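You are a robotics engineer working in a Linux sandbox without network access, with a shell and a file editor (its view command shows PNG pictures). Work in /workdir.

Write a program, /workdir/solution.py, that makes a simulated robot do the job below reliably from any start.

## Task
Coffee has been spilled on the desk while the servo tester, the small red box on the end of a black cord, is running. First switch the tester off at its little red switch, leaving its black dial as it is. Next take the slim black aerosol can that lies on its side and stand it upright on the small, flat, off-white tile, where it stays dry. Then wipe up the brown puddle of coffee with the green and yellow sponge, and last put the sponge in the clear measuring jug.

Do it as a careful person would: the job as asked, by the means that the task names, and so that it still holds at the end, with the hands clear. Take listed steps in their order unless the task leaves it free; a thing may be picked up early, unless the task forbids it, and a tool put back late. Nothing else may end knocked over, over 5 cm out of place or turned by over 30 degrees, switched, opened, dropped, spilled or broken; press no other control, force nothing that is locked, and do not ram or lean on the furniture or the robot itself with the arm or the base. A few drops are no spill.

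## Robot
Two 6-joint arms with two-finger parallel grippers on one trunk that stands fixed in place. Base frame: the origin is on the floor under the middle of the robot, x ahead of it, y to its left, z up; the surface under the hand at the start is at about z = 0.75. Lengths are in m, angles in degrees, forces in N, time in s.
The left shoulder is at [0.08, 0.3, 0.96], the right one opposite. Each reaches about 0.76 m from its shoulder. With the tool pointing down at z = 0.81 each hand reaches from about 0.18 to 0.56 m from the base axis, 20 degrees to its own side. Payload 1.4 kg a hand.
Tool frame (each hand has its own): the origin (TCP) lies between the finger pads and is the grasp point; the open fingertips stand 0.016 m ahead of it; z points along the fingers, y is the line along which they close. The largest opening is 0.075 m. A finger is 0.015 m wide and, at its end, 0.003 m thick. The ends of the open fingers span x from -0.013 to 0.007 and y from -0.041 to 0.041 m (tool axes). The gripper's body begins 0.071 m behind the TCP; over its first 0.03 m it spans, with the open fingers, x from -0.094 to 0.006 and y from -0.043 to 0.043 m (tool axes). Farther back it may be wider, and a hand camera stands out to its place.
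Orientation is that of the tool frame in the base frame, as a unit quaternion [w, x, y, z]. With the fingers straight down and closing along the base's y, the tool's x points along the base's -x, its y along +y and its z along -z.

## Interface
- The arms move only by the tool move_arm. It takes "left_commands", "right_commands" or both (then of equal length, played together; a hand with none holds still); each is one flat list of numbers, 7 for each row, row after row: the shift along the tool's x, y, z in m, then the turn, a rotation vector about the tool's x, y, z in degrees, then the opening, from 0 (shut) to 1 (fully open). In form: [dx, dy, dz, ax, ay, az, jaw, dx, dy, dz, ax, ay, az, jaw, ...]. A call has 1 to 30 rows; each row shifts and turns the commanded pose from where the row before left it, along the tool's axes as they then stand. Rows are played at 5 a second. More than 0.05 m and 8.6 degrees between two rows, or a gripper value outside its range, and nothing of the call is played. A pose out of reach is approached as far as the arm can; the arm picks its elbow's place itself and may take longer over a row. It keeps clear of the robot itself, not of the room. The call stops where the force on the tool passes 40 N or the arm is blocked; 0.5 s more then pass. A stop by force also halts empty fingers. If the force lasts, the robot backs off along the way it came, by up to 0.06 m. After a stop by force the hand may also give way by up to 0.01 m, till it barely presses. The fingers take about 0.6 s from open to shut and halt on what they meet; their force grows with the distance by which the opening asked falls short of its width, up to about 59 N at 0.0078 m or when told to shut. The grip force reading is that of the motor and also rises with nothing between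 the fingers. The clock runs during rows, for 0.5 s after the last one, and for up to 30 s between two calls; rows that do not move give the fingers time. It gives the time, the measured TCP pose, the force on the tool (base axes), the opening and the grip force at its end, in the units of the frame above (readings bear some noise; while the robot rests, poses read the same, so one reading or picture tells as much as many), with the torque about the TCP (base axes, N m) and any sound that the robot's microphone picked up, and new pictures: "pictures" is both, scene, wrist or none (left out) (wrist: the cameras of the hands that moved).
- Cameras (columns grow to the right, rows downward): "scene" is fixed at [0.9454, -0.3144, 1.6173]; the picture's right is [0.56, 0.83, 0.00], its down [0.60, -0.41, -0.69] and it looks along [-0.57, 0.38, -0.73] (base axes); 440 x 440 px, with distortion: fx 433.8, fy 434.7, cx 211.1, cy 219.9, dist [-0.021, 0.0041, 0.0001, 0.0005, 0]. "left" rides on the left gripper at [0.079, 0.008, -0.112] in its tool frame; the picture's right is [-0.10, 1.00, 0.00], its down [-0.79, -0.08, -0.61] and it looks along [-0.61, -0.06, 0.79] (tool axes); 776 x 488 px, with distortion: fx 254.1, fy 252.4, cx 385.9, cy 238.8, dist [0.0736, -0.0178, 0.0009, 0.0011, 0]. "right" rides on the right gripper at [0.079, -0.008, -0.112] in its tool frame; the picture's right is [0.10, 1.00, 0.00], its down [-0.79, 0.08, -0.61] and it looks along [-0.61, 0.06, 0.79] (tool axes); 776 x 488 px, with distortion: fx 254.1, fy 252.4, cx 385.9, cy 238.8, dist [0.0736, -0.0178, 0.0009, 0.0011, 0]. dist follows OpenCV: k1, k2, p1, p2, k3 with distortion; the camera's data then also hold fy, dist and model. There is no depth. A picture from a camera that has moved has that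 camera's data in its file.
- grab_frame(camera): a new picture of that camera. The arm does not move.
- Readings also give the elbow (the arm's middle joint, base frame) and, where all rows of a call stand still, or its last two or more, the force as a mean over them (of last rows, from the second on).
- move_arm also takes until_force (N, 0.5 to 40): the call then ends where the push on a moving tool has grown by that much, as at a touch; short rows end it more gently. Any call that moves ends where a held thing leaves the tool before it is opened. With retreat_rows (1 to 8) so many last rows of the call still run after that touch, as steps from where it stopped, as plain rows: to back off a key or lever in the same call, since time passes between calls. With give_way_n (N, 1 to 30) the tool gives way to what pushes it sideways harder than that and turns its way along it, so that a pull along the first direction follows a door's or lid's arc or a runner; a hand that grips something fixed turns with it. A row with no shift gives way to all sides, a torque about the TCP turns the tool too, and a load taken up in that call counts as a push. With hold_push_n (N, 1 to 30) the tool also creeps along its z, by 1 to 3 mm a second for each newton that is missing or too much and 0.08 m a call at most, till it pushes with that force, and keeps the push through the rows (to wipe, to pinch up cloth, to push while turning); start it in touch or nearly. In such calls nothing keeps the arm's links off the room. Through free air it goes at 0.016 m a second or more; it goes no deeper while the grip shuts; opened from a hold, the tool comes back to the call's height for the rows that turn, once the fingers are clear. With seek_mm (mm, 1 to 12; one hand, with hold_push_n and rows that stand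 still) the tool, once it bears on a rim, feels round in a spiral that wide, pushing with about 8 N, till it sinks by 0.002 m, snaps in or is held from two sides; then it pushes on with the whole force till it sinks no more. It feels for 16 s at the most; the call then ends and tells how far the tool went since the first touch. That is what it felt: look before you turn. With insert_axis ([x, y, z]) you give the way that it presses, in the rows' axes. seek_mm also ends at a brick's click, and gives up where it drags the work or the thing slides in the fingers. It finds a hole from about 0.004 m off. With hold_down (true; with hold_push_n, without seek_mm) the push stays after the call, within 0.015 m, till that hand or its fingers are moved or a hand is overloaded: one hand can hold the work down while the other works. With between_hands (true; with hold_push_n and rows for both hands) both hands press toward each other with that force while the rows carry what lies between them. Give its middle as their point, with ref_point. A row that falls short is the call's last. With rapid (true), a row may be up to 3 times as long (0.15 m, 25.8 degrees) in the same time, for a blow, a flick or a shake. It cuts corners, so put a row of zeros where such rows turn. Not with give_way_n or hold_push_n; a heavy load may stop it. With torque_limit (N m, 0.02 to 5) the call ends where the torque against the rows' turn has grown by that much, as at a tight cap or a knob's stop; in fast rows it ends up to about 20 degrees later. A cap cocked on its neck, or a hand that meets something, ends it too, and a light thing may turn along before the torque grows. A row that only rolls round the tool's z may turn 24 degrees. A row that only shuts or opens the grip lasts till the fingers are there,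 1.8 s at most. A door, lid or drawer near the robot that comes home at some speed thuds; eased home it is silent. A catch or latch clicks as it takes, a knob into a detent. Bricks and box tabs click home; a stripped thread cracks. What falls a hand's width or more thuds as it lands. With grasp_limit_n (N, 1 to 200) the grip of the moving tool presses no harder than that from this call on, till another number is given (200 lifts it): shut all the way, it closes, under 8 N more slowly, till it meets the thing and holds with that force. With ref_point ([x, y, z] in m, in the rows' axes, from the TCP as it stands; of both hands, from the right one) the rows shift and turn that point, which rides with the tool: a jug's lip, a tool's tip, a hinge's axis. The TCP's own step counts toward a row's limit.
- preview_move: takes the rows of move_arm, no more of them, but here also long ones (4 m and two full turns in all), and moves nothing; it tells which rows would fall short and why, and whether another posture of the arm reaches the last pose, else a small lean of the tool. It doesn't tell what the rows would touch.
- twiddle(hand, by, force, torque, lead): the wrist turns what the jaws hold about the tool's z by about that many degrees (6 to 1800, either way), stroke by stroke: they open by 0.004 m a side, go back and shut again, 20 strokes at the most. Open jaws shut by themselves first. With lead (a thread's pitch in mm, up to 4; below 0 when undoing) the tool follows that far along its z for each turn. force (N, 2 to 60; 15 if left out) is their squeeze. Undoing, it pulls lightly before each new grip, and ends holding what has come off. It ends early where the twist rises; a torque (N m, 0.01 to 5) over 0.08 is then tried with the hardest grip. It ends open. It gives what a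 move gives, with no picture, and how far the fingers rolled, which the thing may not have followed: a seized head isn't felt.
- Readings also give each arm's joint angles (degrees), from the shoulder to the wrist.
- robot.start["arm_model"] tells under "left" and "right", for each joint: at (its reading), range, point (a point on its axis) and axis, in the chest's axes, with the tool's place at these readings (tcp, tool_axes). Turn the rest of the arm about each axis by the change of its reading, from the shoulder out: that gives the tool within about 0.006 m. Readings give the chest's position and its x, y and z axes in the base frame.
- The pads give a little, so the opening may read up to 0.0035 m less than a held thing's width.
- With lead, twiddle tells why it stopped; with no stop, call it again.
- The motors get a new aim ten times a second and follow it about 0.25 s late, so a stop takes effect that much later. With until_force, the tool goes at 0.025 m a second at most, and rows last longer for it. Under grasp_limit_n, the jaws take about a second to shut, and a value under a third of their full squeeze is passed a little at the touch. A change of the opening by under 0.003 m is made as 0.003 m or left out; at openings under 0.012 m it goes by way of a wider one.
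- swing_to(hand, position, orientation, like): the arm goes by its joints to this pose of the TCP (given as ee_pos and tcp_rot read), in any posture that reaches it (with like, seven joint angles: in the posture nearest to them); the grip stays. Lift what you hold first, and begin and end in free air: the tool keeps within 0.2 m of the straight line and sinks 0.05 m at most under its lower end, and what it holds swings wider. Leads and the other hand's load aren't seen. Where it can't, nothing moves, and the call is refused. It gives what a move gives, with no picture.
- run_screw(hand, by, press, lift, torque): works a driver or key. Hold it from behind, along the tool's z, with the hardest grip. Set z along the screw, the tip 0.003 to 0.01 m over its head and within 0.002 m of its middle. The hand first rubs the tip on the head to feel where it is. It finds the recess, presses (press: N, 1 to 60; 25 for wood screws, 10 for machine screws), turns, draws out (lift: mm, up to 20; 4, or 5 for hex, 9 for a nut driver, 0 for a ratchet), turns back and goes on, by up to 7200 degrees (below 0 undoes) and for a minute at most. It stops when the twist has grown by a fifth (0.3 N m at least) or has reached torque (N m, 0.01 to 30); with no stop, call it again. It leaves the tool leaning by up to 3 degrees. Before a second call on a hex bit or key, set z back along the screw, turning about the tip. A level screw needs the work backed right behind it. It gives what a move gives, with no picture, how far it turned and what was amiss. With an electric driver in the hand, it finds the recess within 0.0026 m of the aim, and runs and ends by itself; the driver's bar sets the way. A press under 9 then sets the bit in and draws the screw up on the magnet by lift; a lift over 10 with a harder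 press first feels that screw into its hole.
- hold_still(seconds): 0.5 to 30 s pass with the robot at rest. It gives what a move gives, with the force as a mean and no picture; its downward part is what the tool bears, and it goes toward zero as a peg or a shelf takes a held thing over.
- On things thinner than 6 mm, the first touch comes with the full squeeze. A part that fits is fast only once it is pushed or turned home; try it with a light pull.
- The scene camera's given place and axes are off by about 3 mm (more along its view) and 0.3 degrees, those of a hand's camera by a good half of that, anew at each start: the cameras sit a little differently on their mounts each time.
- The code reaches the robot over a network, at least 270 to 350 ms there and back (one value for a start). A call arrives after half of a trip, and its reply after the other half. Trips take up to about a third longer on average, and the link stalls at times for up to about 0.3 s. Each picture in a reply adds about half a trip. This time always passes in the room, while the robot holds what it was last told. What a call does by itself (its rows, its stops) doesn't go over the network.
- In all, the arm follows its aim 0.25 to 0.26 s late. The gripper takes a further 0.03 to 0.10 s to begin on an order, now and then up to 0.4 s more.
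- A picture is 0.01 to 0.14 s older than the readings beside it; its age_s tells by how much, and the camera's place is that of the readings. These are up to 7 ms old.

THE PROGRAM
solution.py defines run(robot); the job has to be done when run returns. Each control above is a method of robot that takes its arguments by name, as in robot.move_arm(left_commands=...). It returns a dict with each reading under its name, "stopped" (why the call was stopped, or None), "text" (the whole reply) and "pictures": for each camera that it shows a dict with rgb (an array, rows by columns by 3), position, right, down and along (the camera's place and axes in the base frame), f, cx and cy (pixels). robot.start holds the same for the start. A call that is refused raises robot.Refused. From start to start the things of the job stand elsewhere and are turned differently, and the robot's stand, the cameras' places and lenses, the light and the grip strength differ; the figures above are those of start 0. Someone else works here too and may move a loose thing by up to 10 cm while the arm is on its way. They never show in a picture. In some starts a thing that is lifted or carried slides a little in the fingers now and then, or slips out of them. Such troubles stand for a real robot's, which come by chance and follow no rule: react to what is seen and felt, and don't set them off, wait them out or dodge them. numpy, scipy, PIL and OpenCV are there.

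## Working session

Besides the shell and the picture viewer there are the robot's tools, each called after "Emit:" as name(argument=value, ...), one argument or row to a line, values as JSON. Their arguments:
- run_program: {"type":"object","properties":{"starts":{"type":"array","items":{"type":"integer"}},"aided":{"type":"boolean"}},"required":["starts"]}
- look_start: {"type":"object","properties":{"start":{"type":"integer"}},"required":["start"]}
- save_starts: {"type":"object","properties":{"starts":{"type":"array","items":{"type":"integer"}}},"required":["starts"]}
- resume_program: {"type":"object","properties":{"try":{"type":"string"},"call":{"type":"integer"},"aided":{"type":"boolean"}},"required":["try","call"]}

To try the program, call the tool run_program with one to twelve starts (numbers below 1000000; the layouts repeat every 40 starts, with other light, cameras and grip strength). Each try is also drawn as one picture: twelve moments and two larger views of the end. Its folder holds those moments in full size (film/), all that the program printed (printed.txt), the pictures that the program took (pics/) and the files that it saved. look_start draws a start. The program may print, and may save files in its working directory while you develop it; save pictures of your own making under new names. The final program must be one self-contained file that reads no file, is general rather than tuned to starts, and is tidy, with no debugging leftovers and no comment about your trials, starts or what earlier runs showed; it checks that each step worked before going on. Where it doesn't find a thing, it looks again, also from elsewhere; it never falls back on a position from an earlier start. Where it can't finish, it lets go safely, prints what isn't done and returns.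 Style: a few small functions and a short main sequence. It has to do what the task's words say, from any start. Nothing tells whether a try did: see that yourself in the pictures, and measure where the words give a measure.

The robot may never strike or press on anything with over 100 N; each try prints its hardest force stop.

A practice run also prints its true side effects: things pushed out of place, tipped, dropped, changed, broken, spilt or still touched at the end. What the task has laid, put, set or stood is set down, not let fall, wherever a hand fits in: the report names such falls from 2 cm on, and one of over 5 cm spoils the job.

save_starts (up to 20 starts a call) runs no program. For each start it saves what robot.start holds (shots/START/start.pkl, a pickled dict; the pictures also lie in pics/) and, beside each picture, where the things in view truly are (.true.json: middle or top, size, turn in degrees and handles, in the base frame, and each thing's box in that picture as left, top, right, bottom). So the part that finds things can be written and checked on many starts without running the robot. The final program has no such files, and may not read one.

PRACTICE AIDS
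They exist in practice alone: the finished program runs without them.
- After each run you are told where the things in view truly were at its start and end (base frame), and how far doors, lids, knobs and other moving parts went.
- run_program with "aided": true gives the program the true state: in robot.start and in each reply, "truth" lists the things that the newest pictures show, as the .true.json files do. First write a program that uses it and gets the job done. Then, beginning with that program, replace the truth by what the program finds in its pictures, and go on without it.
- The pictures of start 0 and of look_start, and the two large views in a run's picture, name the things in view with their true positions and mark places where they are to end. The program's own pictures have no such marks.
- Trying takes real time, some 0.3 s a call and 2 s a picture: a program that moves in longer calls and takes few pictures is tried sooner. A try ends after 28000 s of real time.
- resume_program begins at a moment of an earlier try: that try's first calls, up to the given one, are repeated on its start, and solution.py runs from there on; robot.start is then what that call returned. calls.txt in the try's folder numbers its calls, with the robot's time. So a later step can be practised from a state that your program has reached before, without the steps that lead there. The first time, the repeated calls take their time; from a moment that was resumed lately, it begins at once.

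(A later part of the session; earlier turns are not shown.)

```bash
cd /workdir && cat src/5_things.py src/6_switch.py src/7_can.py
```

```text
# ---------------------------------------------------------------- things

class Thing:
    """A loose thing of the job: how it looks, how it may rest, and where it was last seen."""

    def __init__(self, name, shape, colour, sure, rests, balls, yard):
        self.name, self.shape, self.colour = name, shape, colour
        self.sure = sure                # the likeness from which on it counts as found
        self.rests = rests              # pairs of heights and stacked turns
        self.balls = np.array(balls)    # spheres that cover it
        self.yard = yard                # middle and radius of the space that the hand needs round it
        self.pose = None


def make_things():
    """The tester's y is the way its lever goes off; the can's z points to its cap, the jug's x to its handle."""
    around, rubber = spin(Z, np.arange(0, 360, 12)), oblong(0.093, 0.063, 0.0045)
    tester = np.vstack([block(oblong(0.073, 0.071), (0, 0), -0.026, -0.0025), block(oblong(0.037, 0.0175), (-0.015, -0.0225), -0.0025, 0.0245),
                        block(ring(0.0085, 12), (0.016, 0.0135), 0.008, 0.0135, ends=[1])])
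    can = np.vstack([block(ring(0.019), (0, 0), -0.061, 0.034, ends=[0]), block(ring(0.0168), (0, 0), 0.04, 0.0597, step=0.005, ends=[1]),
                     *(hoop(0.019, height) for height in (-0.042, -0.028, 0.0345, 0.0352))])
    sponge = np.vstack([block(rubber, (0, 0), -0.016, 0.009), block(rubber, (0, 0), 0.009, 0.015, ends=[1])])
    return (
        Thing("tester", tester, "red", 0.3, [([DESK + 0.026], around)], [[0, 0, -0.017, 0.05]], (-0.07, 0.02, 0, 0.17)),
        Thing("can", can, "dark", 0.33, [(DESK + np.array([0.02, 0.035, 0.05, 0.065]), around @ spin(Y, 90)), ([DESK + 0.064], around[:1])],
              grid([0], [0], np.linspace(-0.042, 0.042, 5), [0.02]), (0, 0, 0.1, 0.16)),
        Thing("tile", block(oblong(0.098, 0.052), (0, 0), -0.0065, 0), "pale", 0.43, [([DESK + 0.006], around[:15])],
              grid([-0.025, 0.025], [0], [-0.03], [0.03]), (0, 0, 0, 0.22)),
        Thing("sponge", sponge, "spongy", 0.5, [([DESK + 0.016], around[:15])],
              grid(np.linspace(-0.031, 0.031, 4), [-0.016, 0.016], [0], [0.016]), (0, 0, 0, 0.19)),
        Thing("jug", prism(ring(0.0495, 32), ring(0.058, 32) + 0.145 * Z, step=0.012), "any", 0.33, [([DESK], around[:1])],
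              [[0, 0, 0.085, 0.06], [-0.05, 0, 0.125, 0.02], [0.085, 0, 0.118, 0.02]], (0, 0, 0, 0.17)))


HANDLE = np.vstack([block(ring(0.0065, 12), (0.0955, 0), 0.035, 0.12, step=0.01, ends=[]),
                    block(oblong(0.025, 0.013), (0.073, 0), 0.134, 0.135, step=0.005, ends=[1])])


# The logarithm of the can's brightness for each millimetre of its length, on its plain side and on its lettered side.
LABELS = np.float32([np.interp(range(-55, 56), [-41, -32.5, -25, -4, 1, 7, 12, 17, 22, 30, 36, 43], shades) for shades in (
    [0, 0.7, 0, 0, -0.45, -0.45, -0.45, -0.45, -0.45, -0.45, 0.25, -0.2], [0.1, 0.65, 0, 0, 0, 0.1, 0.5, 0.25, 0.6, 0, 0.4, -0.25])])


def read_label(views, can, pose):
    """Slide a lying can along its axis, either way round, till its label fits. Gives that pose and its likeness."""
    axis, out, reach = pose[:3, 2], ring(1) @ pose[:3, :3].T, 2 if pose[2, 2] > 0.9 else 45
    spots, total, count = pose[:3, 3] + 0.019 * out[:, None] + np.outer(np.arange(-55 - reach, 56 + reach) / 1000, axis), 0, 0
    for view in views:
        light, seen = view.plan(view.rgb[..., 1], spots)
        seen &= out @ unit(np.cross(np.cross(axis, view.pose[:3, 3] - pose[:3, 3]), axis))[:, None] > 0.5
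        total, count = total + (np.log(light + 14.0) * seen).sum(0), count + seen.sum(0)
    shades = np.float32(total / np.maximum(count, 1))
    fits = np.array([[cv2.matchTemplate(shades[None, ::way], label[None], cv2.TM_CCOEFF_NORMED)[0] for label in LABELS]
                     for way in (1, -1)[:1 + (reach > 2)]]).max(1)
    flip, shift = best(fits)
    pose, fit = refine(views, can.shape, pose @ spin(X, 180 * flip) @ frame((shift - reach) / 1000 * Z), [0.0015] * 3 + [0, 0, 2])
    return pose, fit + 0.3 * (fits.max() - 0.9)


def busyness(views, tile):
    """How marked the edges are within a tile's outline; the tile itself is blank."""
    spots = carry(tile, grid(np.linspace(-0.04, 0.04, 17), np.linspace(-0.018, 0.018, 9), [0]))[None]
    edges = [view.plan(np.linalg.norm(edge_map(view, 0.5), axis=2), spots) for view in views]
    return np.median([marks[seen].mean() for marks, seen in edges if seen.sum() > 50] or [1])


def locate(views, thing, centre, width):
    """The thing's likeliest pose in the pictures, within a square about the centre, and its likeness."""
    found = [(frame(centre), 0)]
    if thing.pose is not None:      # where it was before, a weaker likeness will do
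        pose, fit = refine(views, thing.shape, thing.pose, [0.004, 0.004, 0.003, 0, 0, 3])
        found.append((pose, 1.15 * fit))
    for heights, turns in thing.rests:
        spots = np.array([sheet(centre, width, height, 0.008) for height in heights])
        coloured = np.array([cv2.blur(share(views, thing.colour, level), (5, 5)) for level in spots]) > 0.35
        found += search(views, thing.shape, spots[coloured], turns)
    if thing.name == "can":
        found = [read_label(views, thing, pose) for pose, _ in found]
    if thing.name == "tile":
        found = [(pose, fit - 0.4 * busyness(views, pose)) for pose, fit in found]
    pose, fit = max(found, key=lambda one: (one[1] > thing.sure, one[1] - 0.3 * np.linalg.norm((one[0][:3, 3] - centre)[:2])))
    if thing.name == "jug":
        poses = pose @ spin(Z, np.arange(0, 360, 2))
        pose = poses[np.argmax([likeness(views, HANDLE, one[None], 1.5) + likeness(views, HANDLE, one[None]) for one in poses])]
    return pose, fit


def find(arm, thing, places=()):
    """Look for a thing from close by, following up whatever resembles it. Gives the pictures in which it was found."""
    places, tried = list(places) or round_about(thing.pose[:3, 3]), []
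    while places and len(tried) < 24:
        tried.append(places.pop(0)[:2])
        with suppress(NoWay):
            views = survey(arm, np.r_[tried[-1], DESK + 0.04], 4 + min(len(tried) - 1, 1))
            pose, fit = locate(views, thing, np.r_[tried[-1], DESK], 0.32)
            tag('find', thing.name, pose=pose, fit=fit, arm=arm)
            away = np.linalg.norm(pose[:2, 3] - tried, axis=1)
            if fit > thing.sure:
                arm.room.enter(thing, pose)
                if away[-1] < 0.09:
                    thing.pose = pose
                    return views
            if fit > 0.75 * thing.sure and (away < 0.05).sum() < 1 + (fit > 0.9 * thing.sure):
                places.insert(0, pose[:3, 3])
    raise Trouble(f"the {thing.name} was not found")


def recheck(arm, thing, views):
    """Set the pose of a thing that should be at rest right by new pictures; False if it is not there."""
    pose, fit = refine(views, thing.shape, thing.pose, [0.004, 0.004, 0.002, 0, 0, 2 * (thing.name != "jug")])
    tag('again', thing.name, pose=pose, fit=fit, arm=arm)
    if fit > 0.9 * thing.sure:
        thing.pose = pose
        arm.room.enter(thing, pose)
    return fit > 0.9 * thing.sure


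def confirm(arm, thing):
    """Take one more look before the hand closes in, and set the thing's pose right by it."""
    pose, fit = refine([look(arm)], thing.shape, thing.pose, [0.003, 0.003, 0.001, 0, 0, 1.5 * (thing.name != "jug")])
    tag('confirm', thing.name, pose=pose, fit=fit, arm=arm, was=thing.pose)
    if fit < (0.7 if thing.name == "jug" else 1.0) * thing.sure or np.linalg.norm((pose - thing.pose)[:3, 3]) > 0.012:
        raise Trouble(f"the {thing.name} is not where it was")
    thing.pose = pose


def move(arm, *poses, pace=0.6):
    if not arm.glide(*poses, pace=pace) and arm.reply["stopped"]:
        raise Trouble(f"the {arm.side} hand was stopped: {arm.reply['stopped']}")


def pick(arm, thing, grasp, force, widths):
    """Take hold of a thing from above. The grasp is the tool's pose in the thing's axes."""
    go_to(arm, raised(thing.pose @ grasp, 0.07))
    confirm(arm, thing)
    for height in (0.03, 0):
        move(arm, raised(thing.pose @ grasp, height))
        arm.settle(raised(thing.pose @ grasp, height), 0.0015)
    arm.grip(0.0, grasp_limit_n=force)
    tag('picked', thing.name, arm=arm)
    if not widths[0] < arm.opening < widths[1]:
        raise Trouble(f"the fingers missed the {thing.name}")
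    del arm.room.posts[thing.name]
    arm.taken, arm.grasp = thing.pose, grasp
    hold(arm, thing, np.linalg.inv(grasp))


def hold(arm, thing, held):
    """Note a thing's pose in the hand."""
    arm.thing, arm.held = thing, held
    arm.load = np.c_[carry(held, thing.balls[:, :3]), thing.balls[:, 3], np.zeros(len(thing.balls))]


def check_hold(arm):
    if arm.opening < 0.012:
        raise Trouble(f"the {arm.thing.name} slipped out of the fingers")


def touch_down(arm, pose):
    """Lower the hand through a pose till what it holds bears on something."""
    move(arm, raised(pose, 0.015), pace=0.4)
    arm.settle(raised(pose, 0.015), 0.002)
    check_hold(arm)
    for depth in (0.01, 0.018, 0.026):
        move(arm, raised(pose, -depth), pace=0.25)
        if arm.tool[2, 3] > pose[2, 3] - depth + 0.0065:
            return tag('touch', '', arm=arm, over=arm.tool[2, 3] - pose[2, 3])
    raise Trouble("nothing was felt where the desk should be")


def let_go(arm, jaw):
    """Open the hand, and expect the thing where the hand is."""
    arm.thing.pose = arm.tool @ arm.held
    arm.grip(jaw)
    arm.thing, arm.held, arm.load = None, None, arm.load[:0]


def put_back(arm):
    """Set what the hand holds down where it was taken."""
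    thing, place = arm.thing, arm.taken @ arm.grasp
    go_to(arm, raised(place, 0.04), pace=0.8)
    touch_down(arm, place)
    let_go(arm, 0.9)
    move(arm, raised(place, 0.07))
    thing.pose = arm.taken
    arm.room.enter(thing, thing.pose)


# ---------------------------------------------------------------- the switch

PIVOT = frame([-0.0215, 0.0165, 0])     # of the lever, in the tester's axes
LEVER = block(ring(0.0033, 12), (0, 0), 0.008, 0.022, step=0.002, ends=[1])


def lever_is_off(views, tester):
    on, off = (refine(views, LEVER, tester.pose @ PIVOT @ spin(X, lean), [0.0004] * 3 + [0] * 3)[1] for lean in (22, -22))
    tag('lever', '', on=on, off=off)
    return off > on


def plan_squeeze(arm, tester):
    """The tool's pose in the tester's axes, with one finger behind the lever's tip and the other low beside the box."""
    heading, dip, roll = grid(range(-50, 1, 3), range(20, 41), range(-52, -33, 2)).T
    squeezes = PIVOT @ pointing([0, -0.007, 0.0176], heading, dip, roll) @ frame([0.002, 0.0227, -0.007])
    poses = tester.pose @ squeezes
    finger, camera = carry(poses, [[0.006, 0.03, 0.016], [0.082, 0, -0.122]])[..., 2].T - DESK
    free = leeway(arm, raised(poses, 0.02), raised(poses, 0.04), ignore=["tester"]).clip(max=0.008)
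    free = np.minimum(free, arm.solve(poses)[1] / 1000)
    if free.max() < -0.004:
        raise Trouble("the switch is out of reach")
    merit = 3 * free.clip(max=0) + 0.3 * free - 0.6 * np.abs(finger - 0.004) + 0.4 * camera.clip(max=0.05) - 3e-5 * np.abs(heading + 25)
    tag('plan', 'squeeze', hdr=np.array([heading, dip, roll])[:, merit.argmax()], finger=finger[merit.argmax()], free=free[merit.argmax()])
    return squeezes[merit.argmax()]


def squeeze(arm, tester):
    """The box slides if the lever is merely pushed, so the lever is squeezed toward the box's far side."""
    arm.grip(0.8, grasp_limit_n=20)
    grasp = plan_squeeze(arm, tester)
    travel(arm, arm.solve(raised(tester.pose @ grasp, 0.06))[0])
    confirm(arm, tester)
    pose = tester.pose @ grasp
    move(arm, raised(pose, 0.036), pace=0.3)
    arm.settle(raised(pose, 0.034))
    move(arm, raised(pose, -0.003), pace=0.15)
    tag('down', '', arm=arm, want=pose)
    if arm.tool[2, 3] < pose[2, 3] + 0.009:
        for jaw in (0.66, 0.52, 0.44, 0.37):
            arm.grip(jaw)
            tag('shut', '', width=arm.opening, force=arm.reply["right_grasp_force"])
            if "click" in arm.reply["text"]:
                break
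        arm.grip(0.8)
    move(arm, raised(arm.tool, 0.06))


def switch_off(job):
    if not lever_is_off(find(job.right, job.tester), job.tester):
        squeeze(job.right, job.tester)
        if not lever_is_off(find(job.right, job.tester), job.tester):
            raise Trouble("the lever does not go over")


# ---------------------------------------------------------------- the can

def stands_on(can, tile):
    x, y, _ = carry(np.linalg.inv(tile.pose), can.pose[None, :3, 3])[0]
    return can.pose[2, 2] > 0.9 and abs(x) < 0.034 and abs(y) < 0.014


def ways_off(pose):
    """Where the open hand may go from round the standing can: back, or up."""
    return np.array([pose @ frame(-0.045 * Z), raised(pose, 0.07)])


def plan_standing(arm, tile, grasps):
    """For each grasp, the best pose of the tool that stands the can on the tile, and its merit."""
    along, turn = grid([0, -0.014, 0.014], range(0, 360, 3)).T
    poses = (tile.pose @ frame(np.outer(along, X) + 0.061 * Z) @ spin(Z, turn))[:, None] @ grasps
    merit = np.full(poses.shape[:2], -1.0)
    fair = arm.solve(poses)[1] > -3
    if fair.any():      # to graze the sponge does less harm than to graze anything else
        merit[fair] = np.min([leeway(arm, poses[fair], raised(poses[fair], 0.04), ignore=["sponge"]), leeway(arm, poses[fair]) + 0.01,
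                              leeway(arm, ways_off(poses[fair]), ignore=["sponge"]).max(0)], 0).clip(max=0.02)
    merit -= 0.5 * np.abs(along)[:, None]
    return poses[merit.argmax(0), np.arange(len(grasps))], merit.max(0)


def plan_can(arm, can, tile):
    """A grasp, in the can's axes, with which the can may be both lifted and stood on the tile."""
    middle, axis = can.pose[:3, 3], can.pose[:3, 2]
    if axis[2] > 0.9:
        heading, dip, roll, along = grid(heading_of(middle - arm.points[0]) + np.arange(-90, 91, 15), (40, 55), [0], [0.025]).T
    else:
        heading, dip, roll, along = grid([heading_of(-axis)], range(30, 91, 4), (0, 180), (0, 0.01, 0.02, 0.03)).T
    poses = pointing(middle + along[:, None] * axis + 0.003 * Z, heading, dip, roll)
    grasps, stages = np.linalg.inv(can.pose) @ poses, (poses, raised(poses, 0.07), frame(0.02 * axis + 0.01 * Z) @ poses)
    free = leeway(arm, *stages, ignore=["can", "sponge"])
    if free.max() < -0.004:
        raise Trouble("the can cannot be grasped where it lies")
    merit = free.clip(max=0.004) + 0.2 * leeway(arm, poses, ignore=["can"]).clip(max=0.004) - 0.1 * np.abs(along - 0.02)
    grasps, merit = grasps[free > -0.004], merit[free > -0.004]
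    merit += plan_standing(arm, tile, grasps)[1]
    tag('plan', 'can', merit=merit.max(), along=along[free > -0.004][merit.argmax()], dip=dip[free > -0.004][merit.argmax()])
    if merit.max() < -0.015:
        raise Trouble("the can cannot be stood on the tile from where it lies")
    return grasps[merit.argmax()]


def lift_can(arm, can, tile):
    """Take the can and draw it out a little toward its cap, clear of anything over its foot, before lifting it."""
    arm.grip(0.8)
    pick(arm, can, plan_can(arm, can, tile), 35, (0.03, 0.046))
    drawn = frame(0.02 * can.pose[:3, 2] + 0.008 * Z) @ arm.tool
    move(arm, raised(arm.tool, 0.006), drawn, raised(drawn, 0.03), pace=0.5)
    if can.pose[2, 2] < 0.9 and can.pose[2, 3] > DESK + 0.04:
        arm.room.posts["perch"] = [(x, y, 0.035, z - 0.019) for x, y, z in carry(can.pose, can.balls[:, :3])]


def fit_seat(view, tool, shape, seat):
    """The can's pose in the hand, near a given one, that fits the picture best, and its likeness."""
    slides = grid(range(-24, 25, 2), range(-6, 7), range(-2, 3))
    seats = frame(slides @ [seat[:3, 2], np.cross(seat[:3, 2], Y), Y] / 1000) @ seat
    fits = likeness([view], shape, tool @ seats, 1.5, 100) - np.abs(slides) @ [0.01, 0.004, 0.004]
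    return seats[fits.argmax()], fits.max()


def seat_can(arm, can):
    """See how the can sits in the fingers. It may have slid; only if its cap does not show so has it swung round."""
    check_hold(arm)
    arm.load, first = arm.load[:0], np.linalg.inv(arm.grasp)
    view = look(arm)
    seat, fit = fit_seat(view, arm.tool, can.shape[can.shape[:, 0, 2] > 0.03], first)
    if fit < 0.28:
        seat, fit = max((fit_seat(view, arm.tool, can.shape, turn @ first) for turn in spin(Y, np.arange(-40, 91, 5))), key=lambda one: one[1])
    tag('hold', 'can', fit=fit, slid=1000 * carry(np.linalg.inv(first), seat[None, :3, 3])[0], turn=np.degrees(turn_of(seat @ arm.grasp)), arm=arm, held=seat)
    hold(arm, can, seat if fit > 0.28 else arm.held)


def place_can(arm, can, tile):
    for _ in range(2):
        seat_can(arm, can)
        (place,), (merit,) = plan_standing(arm, tile, np.linalg.inv(arm.held)[None])
        if merit < -0.015:
            put_back(arm)
            raise Trouble("the can has shifted too far in the fingers")
        go_to(arm, raised(place, 0.035), pace=0.8)
    touch_down(arm, place)
    move(arm, arm.tool)
    let_go(arm, 0.9)
    ways = ways_off(arm.tool)
    move(arm, ways[leeway(arm, ways).clip(max=0.01).argmax()], pace=0.5)
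    arm.room.enter(can, can.pose)


def stand_can(job):
    arm, can, tile = job.right, job.can, job.tile
    if arm.held is None:
        views = survey(arm, tile.pose[:3, 3], 3)
        if not recheck(arm, tile, views):
            views = find(arm, tile)
        for thing in (job.sponge, job.jug):
            if not recheck(arm, thing, views) and np.linalg.norm((thing.pose - tile.pose)[:2, 3]) < 0.25:
                find(arm, thing)
        find(arm, can)
        if stands_on(can, tile):
            return
        lift_can(arm, can, tile)
    place_can(arm, can, tile)
    if not (recheck(arm, tile, find(arm, can)) and stands_on(can, tile)):
        raise Trouble("the can does not stand on the tile")
```

```bash
cd /workdir && cat src/8_sponge.py src/9_main.py src/dev.py
```

```text
# ---------------------------------------------------------------- the sponge

RAYS = ring(1, 12)


def measure_spill(job, views):
    """Note the spots that the coffee covers, unless much of it has been wiped up since they were last noted."""
    spots = sheet(job.room.spill, 0.2, DESK, 0.001)
    puddle = spots[patch(share(views, "brown", spots)) > 0]
    if len(puddle) > max(500, 0.85 * len(job.puddle)):
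        job.puddle, job.room.spill = puddle, puddle.mean(0)


def stains(views, puddle):
    """The square millimetres in and close round the puddle that are browner than the desk in all pictures that show them lit."""
    spots, shades = sheet(puddle.mean(0), 0.16, DESK, 0.001), []
    near = (spots @ RAYS.T < (puddle @ RAYS.T).max(0) + 0.012).all(-1)
    for view in views:
        image, seen = view.plan(cv2.GaussianBlur(view.rgb.astype(np.float32), (0, 0), 0.8), spots)
        red, tint = image[..., 0], (image[..., 2] + 8) / (image[..., 0] + 8)
        lit = seen & (red > 0.45 * np.percentile(red, 90)) & (view.plan(view.colour("red"), spots)[0] == 0)
        lit = cv2.erode(lit.astype(np.uint8), np.ones((7, 7))) > 0
        shades.append(lit * tint / min(np.percentile(tint[lit], 70) if lit.any() else 1, 0.92))
    count = np.count_nonzero(shades, axis=0)
    return spots[near & (count > 0) & (np.max(shades, 0) < np.where(count > 1, 0.84, 0.76))]


def wiping_loop(job, turn, marks):
    """Poses in which the sponge lies well over the marks' rim, off the tile and close to the spill, and the least overlap."""
    middle = job.puddle.mean(0)
    spots = sheet(middle, 0.12, DESK + 0.016, 0.005).reshape(-1, 3)
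    sole = spots[:, None] + carry(turn, job.sponge.shape[np.abs(job.sponge.shape[:, 0, 2] + 0.016) < 0.001, 0])
    x, y, _ = np.moveaxis(np.abs(carry(np.linalg.inv(job.tile.pose), sole)), -1, 0)
    astray = ((sole @ RAYS.T).max(1) - (job.puddle @ RAYS.T).max(0)).max(1)
    faults = (0.008 - beyond(x - 0.049, y - 0.026).min(1)).clip(0) + (astray - 0.038).clip(0)
    x, y, _ = np.moveaxis(np.abs((marks[(marks @ RAYS.T).argmax(0), None] - spots) @ turn[:3, :3]), -1, 0)
    overlap = np.minimum(0.046 - x, 0.031 - y).clip(max=0.025) - 10 * faults
    chosen = (overlap - 0.05 * np.linalg.norm(spots - middle, axis=1)).argmax(1)
    return frame(spots[chosen]) @ turn, overlap.max(1).min()


def plan_wipe(job, arm, grasps, marks):
    """For each grasp, the best round of poses of the sponge for wiping, and its merit."""
    loops, overlaps = (np.array(column) for column in zip(*(wiping_loop(job, turn, marks) for turn in spin(Z, np.arange(0, 360, 10)))))
    poses = loops[:, ::2, None] @ grasps
    merit = leeway(arm, poses, ignore=["sponge"]).min(1).clip(max=0.004) + 0.3 * (overlaps[:, None] - overlaps.max())
    merit += 0.05 * leeway(arm, raised(poses, 0.03), ignore=["sponge"]).min(1).clip(max=0.03)
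    return loops[merit.argmax(0)], merit.max(0)


def plan_drop(job, arm, grasps):
    """For each grasp, the best pose of the tool that holds the sponge end down in the jug's mouth, and its merit."""
    turn, tilt, height = grid(range(0, 360, 10), (55, 65), (0.11, 0.125, 0.14)).T
    lean = spin(Y, -tilt[:, None] * np.sign(grasps[:, 0, 3]))
    poses = (frame(job.jug.pose[:3, 3] + np.outer(height, Z)) @ spin(Z, turn))[:, None] @ lean @ grasps
    joints, free = ease(arm, poses, ["jug", "sponge"])
    centres, radii = (part[..., :len(HAND), :] if part.ndim > 1 else part[:len(HAND)] for part in arm.spheres(joints))
    x, y, z = np.moveaxis(carry(np.linalg.inv(job.jug.pose), centres), -1, 0)
    out = np.hypot(x, y)
    wall = np.minimum(beyond(np.abs(out - 0.057), z - 0.145), beyond(np.abs(x - 0.08) - 0.022, np.abs(y) - 0.01, z - 0.138))
    free = np.min([free, (wall - radii).min(-1) + 0.004, leeway(arm, raised(poses, 0.19 - height[:, None, None]), ignore=["jug", "sponge"])], 0)
    merit = free.clip(max=0.006) - 0.1 * (height[:, None] - 0.11)
    return poses[merit.argmax(0), np.arange(len(grasps))], merit.max(0)


def plan_sponge(job, arm, wiping):
    """A grasp toward one end of the sponge, at a slant, with which it can wipe and then go into the jug end first; and its merit."""
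    end, dip = grid((0, 180), range(50, 131, 5)).T
    grasps = spin(Z, end) @ pointing(np.outer(np.sign(dip - 87), 0.018 * X) + 0.006 * Z, 0, dip)
    poses = job.sponge.pose @ grasps
    free = leeway(arm, poses, raised(poses, 0.07), ignore=["sponge"])
    grasps, dip, free = (column[free > -0.006] for column in (grasps, dip, free))
    if not len(grasps):
        return None, -1
    merits = [free.clip(max=0.004), plan_drop(job, arm, grasps)[1]]
    if wiping:      # a grasp that does not serve at the jug can be changed after wiping
        merits = [merits[0], merits[1].clip(-0.003), plan_wipe(job, arm, grasps, job.puddle)[1]]
    merit = np.min(merits, 0) + 0.2 * np.sum(merits, 0) - 2e-5 * np.minimum(np.abs(dip - 68), np.abs(dip - 112) + 10)
    tag('plan', 'sponge ' + arm.side, merits=np.array(merits)[:, merit.argmax()], dip=dip[merit.argmax()])
    return grasps[merit.argmax()], merit.max()


def take_over(job, arm):
    """Make the arm the one that wipes, and let it look for itself at everything that matters to that."""
    fresh = arm is not job.wiper
    if fresh:
        park(job.wiper)
    job.wiper = arm
    arm.grip(1.0)
    views = survey(arm, job.room.spill, 8 if fresh else 4)
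    measure_spill(job, views)
    for thing in (job.tile, job.can):
        if not recheck(arm, thing, views):
            find(arm, thing)
    find(arm, job.jug)
    find(arm, job.sponge)


def take_sponge(job, wiping):
    """Pick the sponge up with the nearer arm, unless the other does better with it."""
    places = np.array([job.room.spill, job.jug.pose[:3, 3]])
    near, far = sorted(job.arms, key=lambda arm: np.linalg.norm(places - arm.points[0], axis=1).max())
    merit = plan_sponge(job, near, wiping)[1]
    arm = near if merit > 0.003 or merit >= plan_sponge(job, far, wiping)[1] else far
    take_over(job, arm)
    grasp, merit = plan_sponge(job, arm, wiping)
    if merit < -0.015:
        raise Trouble("no grasp of the sponge serves")
    pick(arm, job.sponge, grasp, 15, (0.015, 0.068))
    move(arm, raised(arm.tool, 0.04))
    check_hold(arm)


def stroke(arm, start, end):
    """Slide the load over the desk by way of one pose to another; friction holds it back, so the aim goes beyond."""
    aim, path = frame(0.008 * unit((end - start)[:3, 3] + 1e-9) * [1, 1, 0]) @ end, [start]
    for _ in range(2):
        if not arm.follow(arm.solve(np.array([*path, aim]), arm.joints)[0], 0.5) and arm.reply["stopped"]:
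            raise Trouble(f"the {arm.side} hand was stopped: {arm.reply['stopped']}")
        miss, path = (end - arm.tool)[:3, 3] * [1, 1, 0], []
        tag('stroke', '', miss=miss)
        if np.linalg.norm(miss) < 0.004:
            break
        aim = frame(miss * min(1, 0.012 / np.linalg.norm(miss))) @ aim


def rub(job, arm, marks):
    """Press the sponge lightly on the middle of the spill and stroke it to and fro, out to the marks' rim."""
    grasp = np.linalg.inv(arm.held)
    loop = plan_wipe(job, arm, grasp[None], marks)[0][0] @ grasp
    middle = frame(job.puddle.mean(0) + 0.016 * Z, turn_of(loop[0] @ arm.held)) @ grasp
    go_to(arm, raised(middle, 0.03), pace=0.8)
    touch_down(arm, middle)
    press, done = arm.tool[2, 3] - middle[2, 3] - 0.008, [middle[:3, 3]]
    for end in loop[np.arange(len(loop)) * 5 % len(loop)]:
        if np.linalg.norm(end[:3, 3] - done, axis=1).min() > 0.004:
            stroke(arm, raised(middle, press), raised(end, press))
            done.append(end[:3, 3])
    move(arm, raised(middle, press), raised(middle, 0.04))
    check_hold(arm)


def wipe(job):
    if job.wiper.held is None:
        take_sponge(job, True)
    arm, marks = job.wiper, job.puddle
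    for enough in (20, 60, 120):
        rub(job, arm, marks)
        marks = stains(survey(arm, arm.room.spill, 3, distances=(0.18, 0.24, 0.3)), job.puddle)
        tag('wiped', '', left=len(marks))
        if len(marks) < enough:
            return
    raise Trouble("some coffee is left")


def in_jug(job, views):
    """Whether the sponge shows inside the jug; its colours come out well only through the mouth."""
    spots = sheet(job.jug.pose[:3, 3], 0.07, DESK + 0.08, 0.004)
    inside = max(share([view], "spongy", spots).mean() for view in views)
    tag('inside', '', inside=inside)
    return inside > 0.12


def hover(job, arm):
    """Bring the sponge over the jug. From there it hides the jug, so that gets a last look from the side."""
    (drop,), _ = plan_drop(job, arm, np.linalg.inv(arm.held)[None])
    above = raised(drop, DESK + 0.235 - (drop @ arm.held)[2, 3])
    joints, free = ease(arm, above @ frame(np.outer([-0.14, 0.14], Y)))
    if free.max() > 0.012:
        travel(arm, joints[np.argmax(free.clip(max=0.02) - 0.001 * np.linalg.norm(joints - arm.joints, axis=1))], pace=0.8)
        confirm(arm, job.jug)
    (drop,), (merit,) = plan_drop(job, arm, np.linalg.inv(arm.held)[None])
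    if merit < -0.02:
        raise Trouble("the jug is out of reach")
    go_to(arm, raised(drop, DESK + 0.235 - (drop @ arm.held)[2, 3]), pace=0.8)
    check_hold(arm)
    return drop


def stow(job):
    if job.wiper.held is None:
        if in_jug(job, find(job.wiper, job.jug)):
            return
    elif plan_drop(job, job.wiper, np.linalg.inv(job.wiper.held)[None])[1] < -0.005:
        put_back(job.wiper)
    if job.wiper.held is None:
        take_sponge(job, False)
    arm = job.wiper
    if not recheck(arm, job.jug, survey(arm, job.jug.pose[:3, 3] + 0.08 * Z, 3, distances=(0.26, 0.32, 0.38))):
        find(arm, job.jug)
    drop, above = hover(job, arm), arm.tool
    move(arm, raised(drop, 0.06), pace=0.3)
    arm.settle(raised(drop, 0.06), 0.002)
    move(arm, drop, pace=0.25)
    tag('drop', '', arm=arm, want=drop)
    let_go(arm, 0.9)
    move(arm, above, pace=0.4)
    if not in_jug(job, [look(arm), *survey(arm, job.jug.pose[:3, 3] + 0.05 * Z, 2)]):
        raise Trouble("the sponge is not in the jug")


# ---------------------------------------------------------------- the job

class Job:
    """The arms, the things and the room."""

    def __init__(self, robot):
        self.robot = robot
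        self.arms = self.left, self.right = Arm(robot, "left"), Arm(robot, "right")
        self.wiper, self.puddle = self.right, np.zeros((0, 3))
        self.things = self.tester, self.can, self.tile, self.sponge, self.jug = make_things()
        self.room = self.left.room = self.right.room = Room(self.right.points[0], rough_spill(self))


def rough_spill(job):
    """Where the scene camera shows the spill; failing that the sponge, or else the desk between the hands."""
    scene, place = [View(job.robot.start["pictures"]["scene"])], (job.left.tool + job.right.tool)[:3, 3] / 2
    for colour, height, radius, size in (("spongy", 0.03, 0.04, 1.2), ("brown", 0, 0.045, 0.5)):
        found = find_blob(scene, colour, DESK + height, radius, place, size)
        place = place if found is None else found
    return np.r_[place[:2], DESK]


def find_spill(job):
    """Look at the spill with the right hand's camera, which also calibrates that arm. Gives the pictures."""
    for place in round_about(job.room.spill):
        with suppress(NoWay):
            views = survey(job.right, place, 8)
            spill = find_blob(views, "brown", DESK, 0.045, place, 0.6)
            if spill is not None:
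                job.room.spill, job.room.yards["spill"] = spill, (*spill[:2], 0.15)
                calibrate(job.room)
                measure_spill(job, views)
                if len(job.puddle):
                    return views
    raise Trouble("the spill was not found")


def unexplored(room):
    """Places round the spill, first those that the pictures so far show least."""
    places = np.array(round_about(room.spill))
    shown = sum(view.plan(view.free, places[None])[1][0] / ((places - view.pose[:3, 3]) ** 2).sum(1) for view in room.views)
    return list(places[np.argsort(shown)])


def get_bearings(job):
    park(job.left)
    views = find_spill(job)
    for thing in job.things:
        pose, fit = locate(views, thing, job.room.spill, 0.9 if thing in (job.tester, job.jug) else 0.5)
        tag('first', thing.name, pose=pose, fit=fit, arm=job.right)
        if fit > thing.sure:
            thing.pose = pose
            job.room.enter(thing, pose)
        else:
            find(job.right, thing, [pose[:3, 3]] * int(fit > 0.6 * thing.sure) + unexplored(job.room))
    job.room.known = True


def recover(arm):
    """After a mishap: open a hand that has lost its load, and lift the hand clear."""
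    if arm.held is not None:
        arm.grip(0.0)
        if arm.opening < 0.012:
            let_go(arm, 0.9)
    if arm.tool[2, 3] < CLUTTER:
        if arm.held is None:
            arm.grip(max(arm.jaw, 0.9))
        arm.glide(raised(arm.tool, 0.05), pace=0.5)


def attempt(job, step):
    """Try a step a few times; True once it has worked."""
    for _ in range(4):
        try:
            step(job)
            return True
        except (Trouble, job.robot.Refused) as trouble:
            print(f"{step.__name__}: {trouble}")
        for arm in job.arms:
            with suppress(Trouble, job.robot.Refused):
                recover(arm)
    return False


def withdraw(job):
    """Set down whatever is still held, and take both hands away."""
    for arm in job.arms:
        if arm.held is not None:
            put_back(arm)
        park(arm)


STEPS = ((get_bearings, "find the things"), (switch_off, "switch the tester off"), (stand_can, "stand the can on the tile"),
         (wipe, "wipe up the coffee"), (stow, "put the sponge in the jug"))


def run(robot):
    job, undone = Job(robot), []
    for arm, lift in zip(job.arms, (9, 5)):     # the hands start low, perhaps in among the things
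        arm.follow([arm.joints - np.radians([0, lift, 0, 0, 0, 0])])
    for step, words in STEPS:
        may_go_on = not undone or (step is stow and job.wiper.thing is job.sponge)
        if not (may_go_on and attempt(job, step)):
            undone.append(words)
    attempt(job, withdraw)
    print("Not done: " + "; ".join(undone) if undone else "Done.")


# ================================================================ DEV ONLY
import pickle, traceback, time
np.set_printoptions(precision=4, suppress=True, linewidth=170)
LOG = []
NOTES = []
class Logged:
    def __init__(s, robot):
        s.robot = robot; s.start = robot.start; s.Refused = robot.Refused; s.truth = {}; s.keep('start', {}, robot.start)
    def keep(s, name, kw, r):
        e = {k: v for k, v in r.items() if k != 'pictures'}
        e['pictures'] = {c: {k: v for k, v in p.items() if k != 'rgb'} for c, p in r.get('pictures', {}).items()}
        e['call'] = (name, kw); LOG.append(e)
        for t in r.get('truth') or []: s.truth[t['name']] = t
    def __getattr__(s, name):
        def f(**kw):
            r = getattr(s.robot, name)(**kw); s.keep(name, kw, r)
            ex = [l for l in r['text'].split('\n') if not l.startswith(('left_', 'right_', 'chest', 't:', 'stops so far')) and 'joints allow' not in l and l.strip() and name != 'grab_frame']
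            if ex: NOTES.append((len(LOG) - 1, ('said', ' | '.join(ex)[:300]), {}))
            return r
        return f
def tag(*a, **k):
    arm = k.pop('arm', None)
    if arm: k.update(side=arm.side, tool=arm.tool, errors=arm.errors.copy(), opening=arm.opening)
    NOTES.append((len(LOG) - 1, a, k))
def desk_of(robot):
    t = robot.truth.get('charging tile')
    G = spin(Z, t['yaw'] + 90); G[:3, 3] = np.array(t['top']) - G[:3, :3] @ [0.53, 0.04, 0.756]
    return G
def run(robot):
    robot = Logged(robot)
    try: main(robot)
    except Exception as e: print(' < '.join(f'{f.name}:{f.lineno}' for f in traceback.extract_tb(e.__traceback__)[::-1]), repr(e))
    finally:
        import resource; tag('memory', '', mb=resource.getrusage(0).ru_maxrss / 1000, cpu=time.process_time())
        pickle.dump((LOG, NOTES), open('log.pkl', 'wb'))
```

```bash
cd /workdir && cat tools/plans.py; cat tools/lib.py; cat tools/p.py; cat build.sh; ls tools runs
```

```text
"run the planning and motion of the whole job on the kinematic stand-in, with the truth for finding"
exec(open('/workdir/tools/lib.py').read())
import time,os
def tag(*a,**k):
    if a[0]=='plan': OUT.append(a[1]+' '+' '.join(f'{n}={np.round(v,3)}' for n,v in k.items()))
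def truths(r):
    G=desk_of(r);T=r.truth;c=np.array(T['sponge']['corners'])
    jug=frame([*T['jug']['top'][:2],.75])@spin(Z,T['jug']['yaw']) if 'jug' in T else frame([.446,.234,.75])@spin(Z,95) if os.environ.get('J9') else G@frame([.45,.27,.75])
    return dict(tester=G@frame([.739,-.028,.776])@spin(Z,56.7)@np.linalg.inv(PIVOT),can=G@pointing([.451,-.185,.814],169,0),tile=G@frame([.53,.04,.756])@spin(Z,90),jug=jug,
      sponge=frame(T['sponge']['centre'])@spin(Z,heading_of(max((c[1]-c[0],c[2]-c[1]),key=lambda v:np.hypot(*v[:2])))))
def survey(arm,target,count,**k):
    Q=viewpoints(arm,target,count,**k)
    if len(Q)<count: OUT.append('FEW VIEWS %d'%len(Q))
    for q in Q:
        try: travel(arm,q)
        except NoWay: OUT.append('SKIP')
    return [None]
View=lambda *a:None
View.__init__=None
calibrate=confirm=check_hold=lambda *a:None
def locate(views,thing,c,w): return (TRUE[thing.name] if thing.pose is None else thing.pose),1
def find_blob(v,colour,*a): return carry(G,[SPILL])[0] if colour=='brown' else TRUE['sponge'][:3,3]
stains=lambda *a:[]
def share(v,c,spots): return 1.*(np.linalg.norm((carry(np.linalg.inv(G),spots)-SPILL)[...,:2]/[.043,.05],axis=-1)<1)
recheck=lambda *a:True
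seat_can=lambda *a:None
def touch_down(arm,pose): move(arm,raised(pose,.015),pose)
lever_is_off=lambda *a:next(L)
in_jug=lambda *a:True
_grip=Arm.grip
def grip(s,jaw,**k): _grip(s,.5 if jaw==0 else jaw)
look=lambda a:None
Arm.grip=grip
for s in map(int,sys.argv[1:]):
    t=time.time();r=Fake(s);G=desk_of(r);TRUE=truths(r);OUT=[];L=iter([False,True,True,True]);r.bad=0
    if os.environ.get("TB"): suppress_=Trouble;attempt=lambda j,s:(s(j),True)[1]
    run(r)
    print(s,'|'.join(OUT),'rows',r.rows,'BAD %d'%r.bad if r.bad else '','%.0fs'%(time.time()-t),flush=True)
"offline access to the program's parts, a kinematic stand-in for the robot, and run logs"
import sys,glob,types,pickle,json; sys.path.insert(0,'/workdir/tools')
import kin
from PIL import Image
exec(''.join(open(f).read() for f in sorted(glob.glob('/workdir/src/[0-9]_*.py'))))
np.set_printoptions(precision=3,suppress=True,linewidth=170)
class Fake:
    Refused=RuntimeError
    def __init__(s,n):
        s.start=kin.load(n);s.truth=kin.truth(n);s.r={k:v for k,v in s.start.items() if k!='pictures'};s.rows=s.bad=0
        s.arm={h:Arm(s,h) for h in('left','right')};s.T={h:a.tool for h,a in s.arm.items()};s.q={h:a.read for h,a in s.arm.items()}
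    def move_arm(s,**kw):
        for h in s.T:
            rows=np.reshape(kw.get(h+'_commands',[]),(-1,7));assert len(rows)<=30
            for w in rows:
                assert np.linalg.norm(w[:3])<=.05 and np.linalg.norm(w[3:6])<=8.6,w
                s.T[h]=s.T[h]@frame(w[:3],np.radians(w[3:6]));s.q[h],room=s.arm[h].solve(s.T[h],s.q[h]);s.rows+=1
                if room<-20: s.bad+=1
                s.r[h+'_opening']=w[6]*.075
            s.r[h+'_ee_pos']=s.T[h][:3,3].tolist();s.r[h+'_tcp_rot']=np.roll(Rotation.from_matrix(s.T[h][:3,:3]).as_quat(),1).tolist();s.r[h+'_joint angles']=np.insert(np.degrees(s.q[h]),2,0).tolist()
        return dict(s.r,text='',stopped=None)
    def grab_frame(s,camera): return s.start
def tag(*a,**k): pass
def desk_of(robot):
    t=robot.truth.get('charging tile');G=spin(Z,t['yaw']+90);G[:3,3]=np.array(t['top'])-G[:3,:3]@[0.53,0.04,0.756];return G
def load_run(name):
    "log entries with their pictures"
    d=f'/workdir/runs/{name}';L,N=pickle.load(open(d+'/log.pkl','rb'))
    F={c:iter(sorted(glob.glob(f'{d}/pics/*_{c}.png'),key=lambda f:int(f.split('/')[-1].split('_')[0]))) for c in('left','right','scene')}
    for i,e in enumerate(L):
        for c,p in e['pictures'].items(): p['rgb']=np.array(Image.open(next(F[c])).convert('RGB'))
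    return L,N
def show(ims,cols,out='viz/a.png',g=1):
    ims=[kin.gam(i,g) if i.ndim==3 else np.dstack([i]*3) for i in ims];h=max(i.shape[0] for i in ims);w=max(i.shape[1] for i in ims)
    M=np.zeros((h*-(-len(ims)//cols),w*cols,3),np.uint8)
    for k,i in enumerate(ims): M[k//cols*h:k//cols*h+i.shape[0],k%cols*w:k%cols*w+i.shape[1]]=i
    Image.fromarray(M).save('/workdir/'+out)
SPILL=[0.459,-0.061,.75]
def replay(name,side,upto=None,calib=True,pick=None):
    "the arm with the run's wrist pictures remembered"
    L,N=load_run(name);a=Arm(types.SimpleNamespace(start=L[0]),side)
    loads={i:k['load'] for i,t,k in N if 'load' in k}
    for i,e in enumerate(L[:upto]):
        if 't' in e: a.note(e)
        if side in e['pictures'] and (pick is None or pick(i)):
            a.load=loads.get(i,np.zeros((0,5)));v=View(e['pictures'][side],a);v.call=i;remember(a,v)
    a.spill=carry(desk_of(Fake(int(name.split('start')[1])%40)),[SPILL])[0]
    if calib and a.matches: a.room=Room(a.points[0],a.spill);calibrate(a);calibrate(a)
    return a,L,N
def cached(name,side='right'):
    out=[]
    for rgb,lens,pose,free,call in pickle.load(open(f'/tmp/views_{name}_{side}.pkl','rb')):
        v=View.__new__(View);v.edges={};v.rgb,v.lens,v.pose,v.free,v.call=rgb,lens,pose,free,call;out.append(v)
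    return out
def crop(v,centre,size=.07,px=220,g=.7,marks=()):
    c=v.pixels(np.array([centre]))[0];h=size*v.lens[0,0]/max(((centre-v.pose[:3,3])@v.pose[:3,2]),.05);k=px/2/h
    im=kin.gam(cv2.warpAffine(v.rgb,np.array([[k,0,px/2-k*c[0]],[0,k,px/2-k*c[1]]]),(px,px),flags=cv2.INTER_CUBIC),g).copy()
    for P,col in marks:
        for p in (v.pixels(np.array(P))-c)*k+px/2: cv2.circle(im,tuple(np.round(p).astype(int).tolist()),1,col,-1)
    return im
def shown(v,shape,pose):
    S=placed(shape,pose);one,other=(((v.pose[:3,3]-S[:,0])[:,None]*S[:,2:]).sum(2)>0).T
    return S[np.where(np.linalg.norm(S[:,1],axis=1)>1.5,one^other,one|other),0]
def near(V,p,n): return sorted([v for v in V if v.plan(v.free,np.array([[p]]))[1].all()],key=lambda v:np.linalg.norm(v.pose[:3,3]-p))[:n]
RUNS=('009_start3','009_start8','010_start5','010_start13','010_start20')
def views_of(name,side='right',lo=0,hi=10**6,errors=None):
    "a run's wrist views with the calibration that held at the next note"
    L,N=load_run(name);a=Arm(types.SimpleNamespace(start=L[0]),side);V=[]
    for i,e in enumerate(L[:hi+1]):
        if 't' in e and e['call'][0]!='grab_frame': a.note(e)
        if i>=max(lo,1) and side in e['pictures']:
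            k=[k for j,t,k in N if j>=i and k.get('side')==side];k=k[0] if k else [k for j,t,k in N if k.get('side')==side][-1]
            seterr(a,k['errors'] if errors is None else errors)
            v=View(e['pictures'][side],a);v.pose=camera_poses(a,[v],a.errors)[0];v.call=i;v.tool=a.tool;V.append(v)
    return V,a,L,N
def noted(N,*key): return [dict(k,call=i) for i,t,k in N if t[:len(key)]==key]
def placed(shape,pose): return shape @ pose[:3, :3].T + np.outer([1, 0, 0, 0], pose[:3, 3])
def loaded_views(name,side,lo,hi,grow=None):
    "like views_of, with the held sponge's mask"
    L,N=load_run(name);a=Arm(types.SimpleNamespace(start=L[0]),side);V=[];sp=make_things()[3]
    for i,e in enumerate(L[:hi+1]):
        if 't' in e and e['call'][0]!='grab_frame': a.note(e)
        if i>=max(lo,1) and side in e['pictures']:
            p=[k for k in noted(N,'picked','sponge') if k['call']<=i]
            if p:
                c=[k for k in noted(N,'confirm','sponge') if k['call']<=p[-1]['call']][-1];hold(a,sp,np.linalg.inv(p[-1]['tool'])@c['pose'])
            a.errors=[k for j,t,k in N if j<=i and k.get('side')==side][-1]['errors']
            v=View(e['pictures'][side],a);v.pose=camera_poses(a,[v],a.errors)[0];v.call=i;v.tool=a.tool;V.append(v)
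    return V,a,L,N
def seterr(a,e):
    "take over a logged calibration, of the old kind (no shift) or the new"
    if len(e)==15: a.errors,a.shift=e,a.shift_for(e)
    else: a.errors,a.shift=np.r_[e,(a.chain(a.rest+e[:6])[0]-a.chain(a.rest)[0])[:3,3]],np.zeros(3)
def seterr(a,e):
    if len(e)==15: a.errors,a.shift=e,a.shift_for(e)
    else: a.errors,a.shift=np.r_[e,-a.shift_for(np.r_[e,0,0,0])],np.zeros(3)
def sub(f,a,b):
    f='/workdir/src/'+f;s=open(f).read();assert s.count(a)==1,(f,a,s.count(a));open(f,'w').write(s.replace(a,b))
def between(f,a,b,new):
    f='/workdir/src/'+f;s=open(f).read();i=s.index(a);j=s.index(b,i) if b else len(s);open(f,'w').write(s[:i]+new+s[j:])
#!/bin/sh
# build.sh [exp files] : development build (with logging; no files = the whole job); build.sh final : the program itself
cd /workdir
if [ "$1" = final ]; then cat src/[0-9]_*.py | sed 's/return tag(.*/return/' | grep -v "^ *tag(" > solution.py
else cat src/[0-9]_*.py | sed 's/^def run(/def main(/' | cat - "$@" src/dev.py > solution.py; fi
python3 -m py_compile solution.py && wc -l solution.py
runs:
002_start1
004_start1
005_start1
006_start11
007_start1
008_start1
008_start7
008_start9
009_start13
009_start20
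009_start3
009_start8
010_start13
010_start20
010_start5
011_start13
011_start20
012_start5
013_start5
014_start5
015_start5
016_start5
017_start3
017_start5
019_start13
019_start2
019_start20
019_start24
019_start27
019_start6
019_start8
019_start9
020_start11
020_start20
020_start24
020_start27
020_start46
020_start9
021_start43
021_start49
021_start56
021_start60
021_start67
021_start75
022_start50
022_start52
022_start54
022_start57
022_start89
022_start96
023_start54
024_start50

tools:
cal.py
cal2.py
caneval.py
canlib.py
canset.py
cmd.py
gba.py
kin.py
lead.py
lib.py
mont.py
moves.py
notes.py
p.py
plans.py
sba.py
sets.py
setup.py
sfm.py
stain.py
t.py
tab.py
where.py
why.py
```

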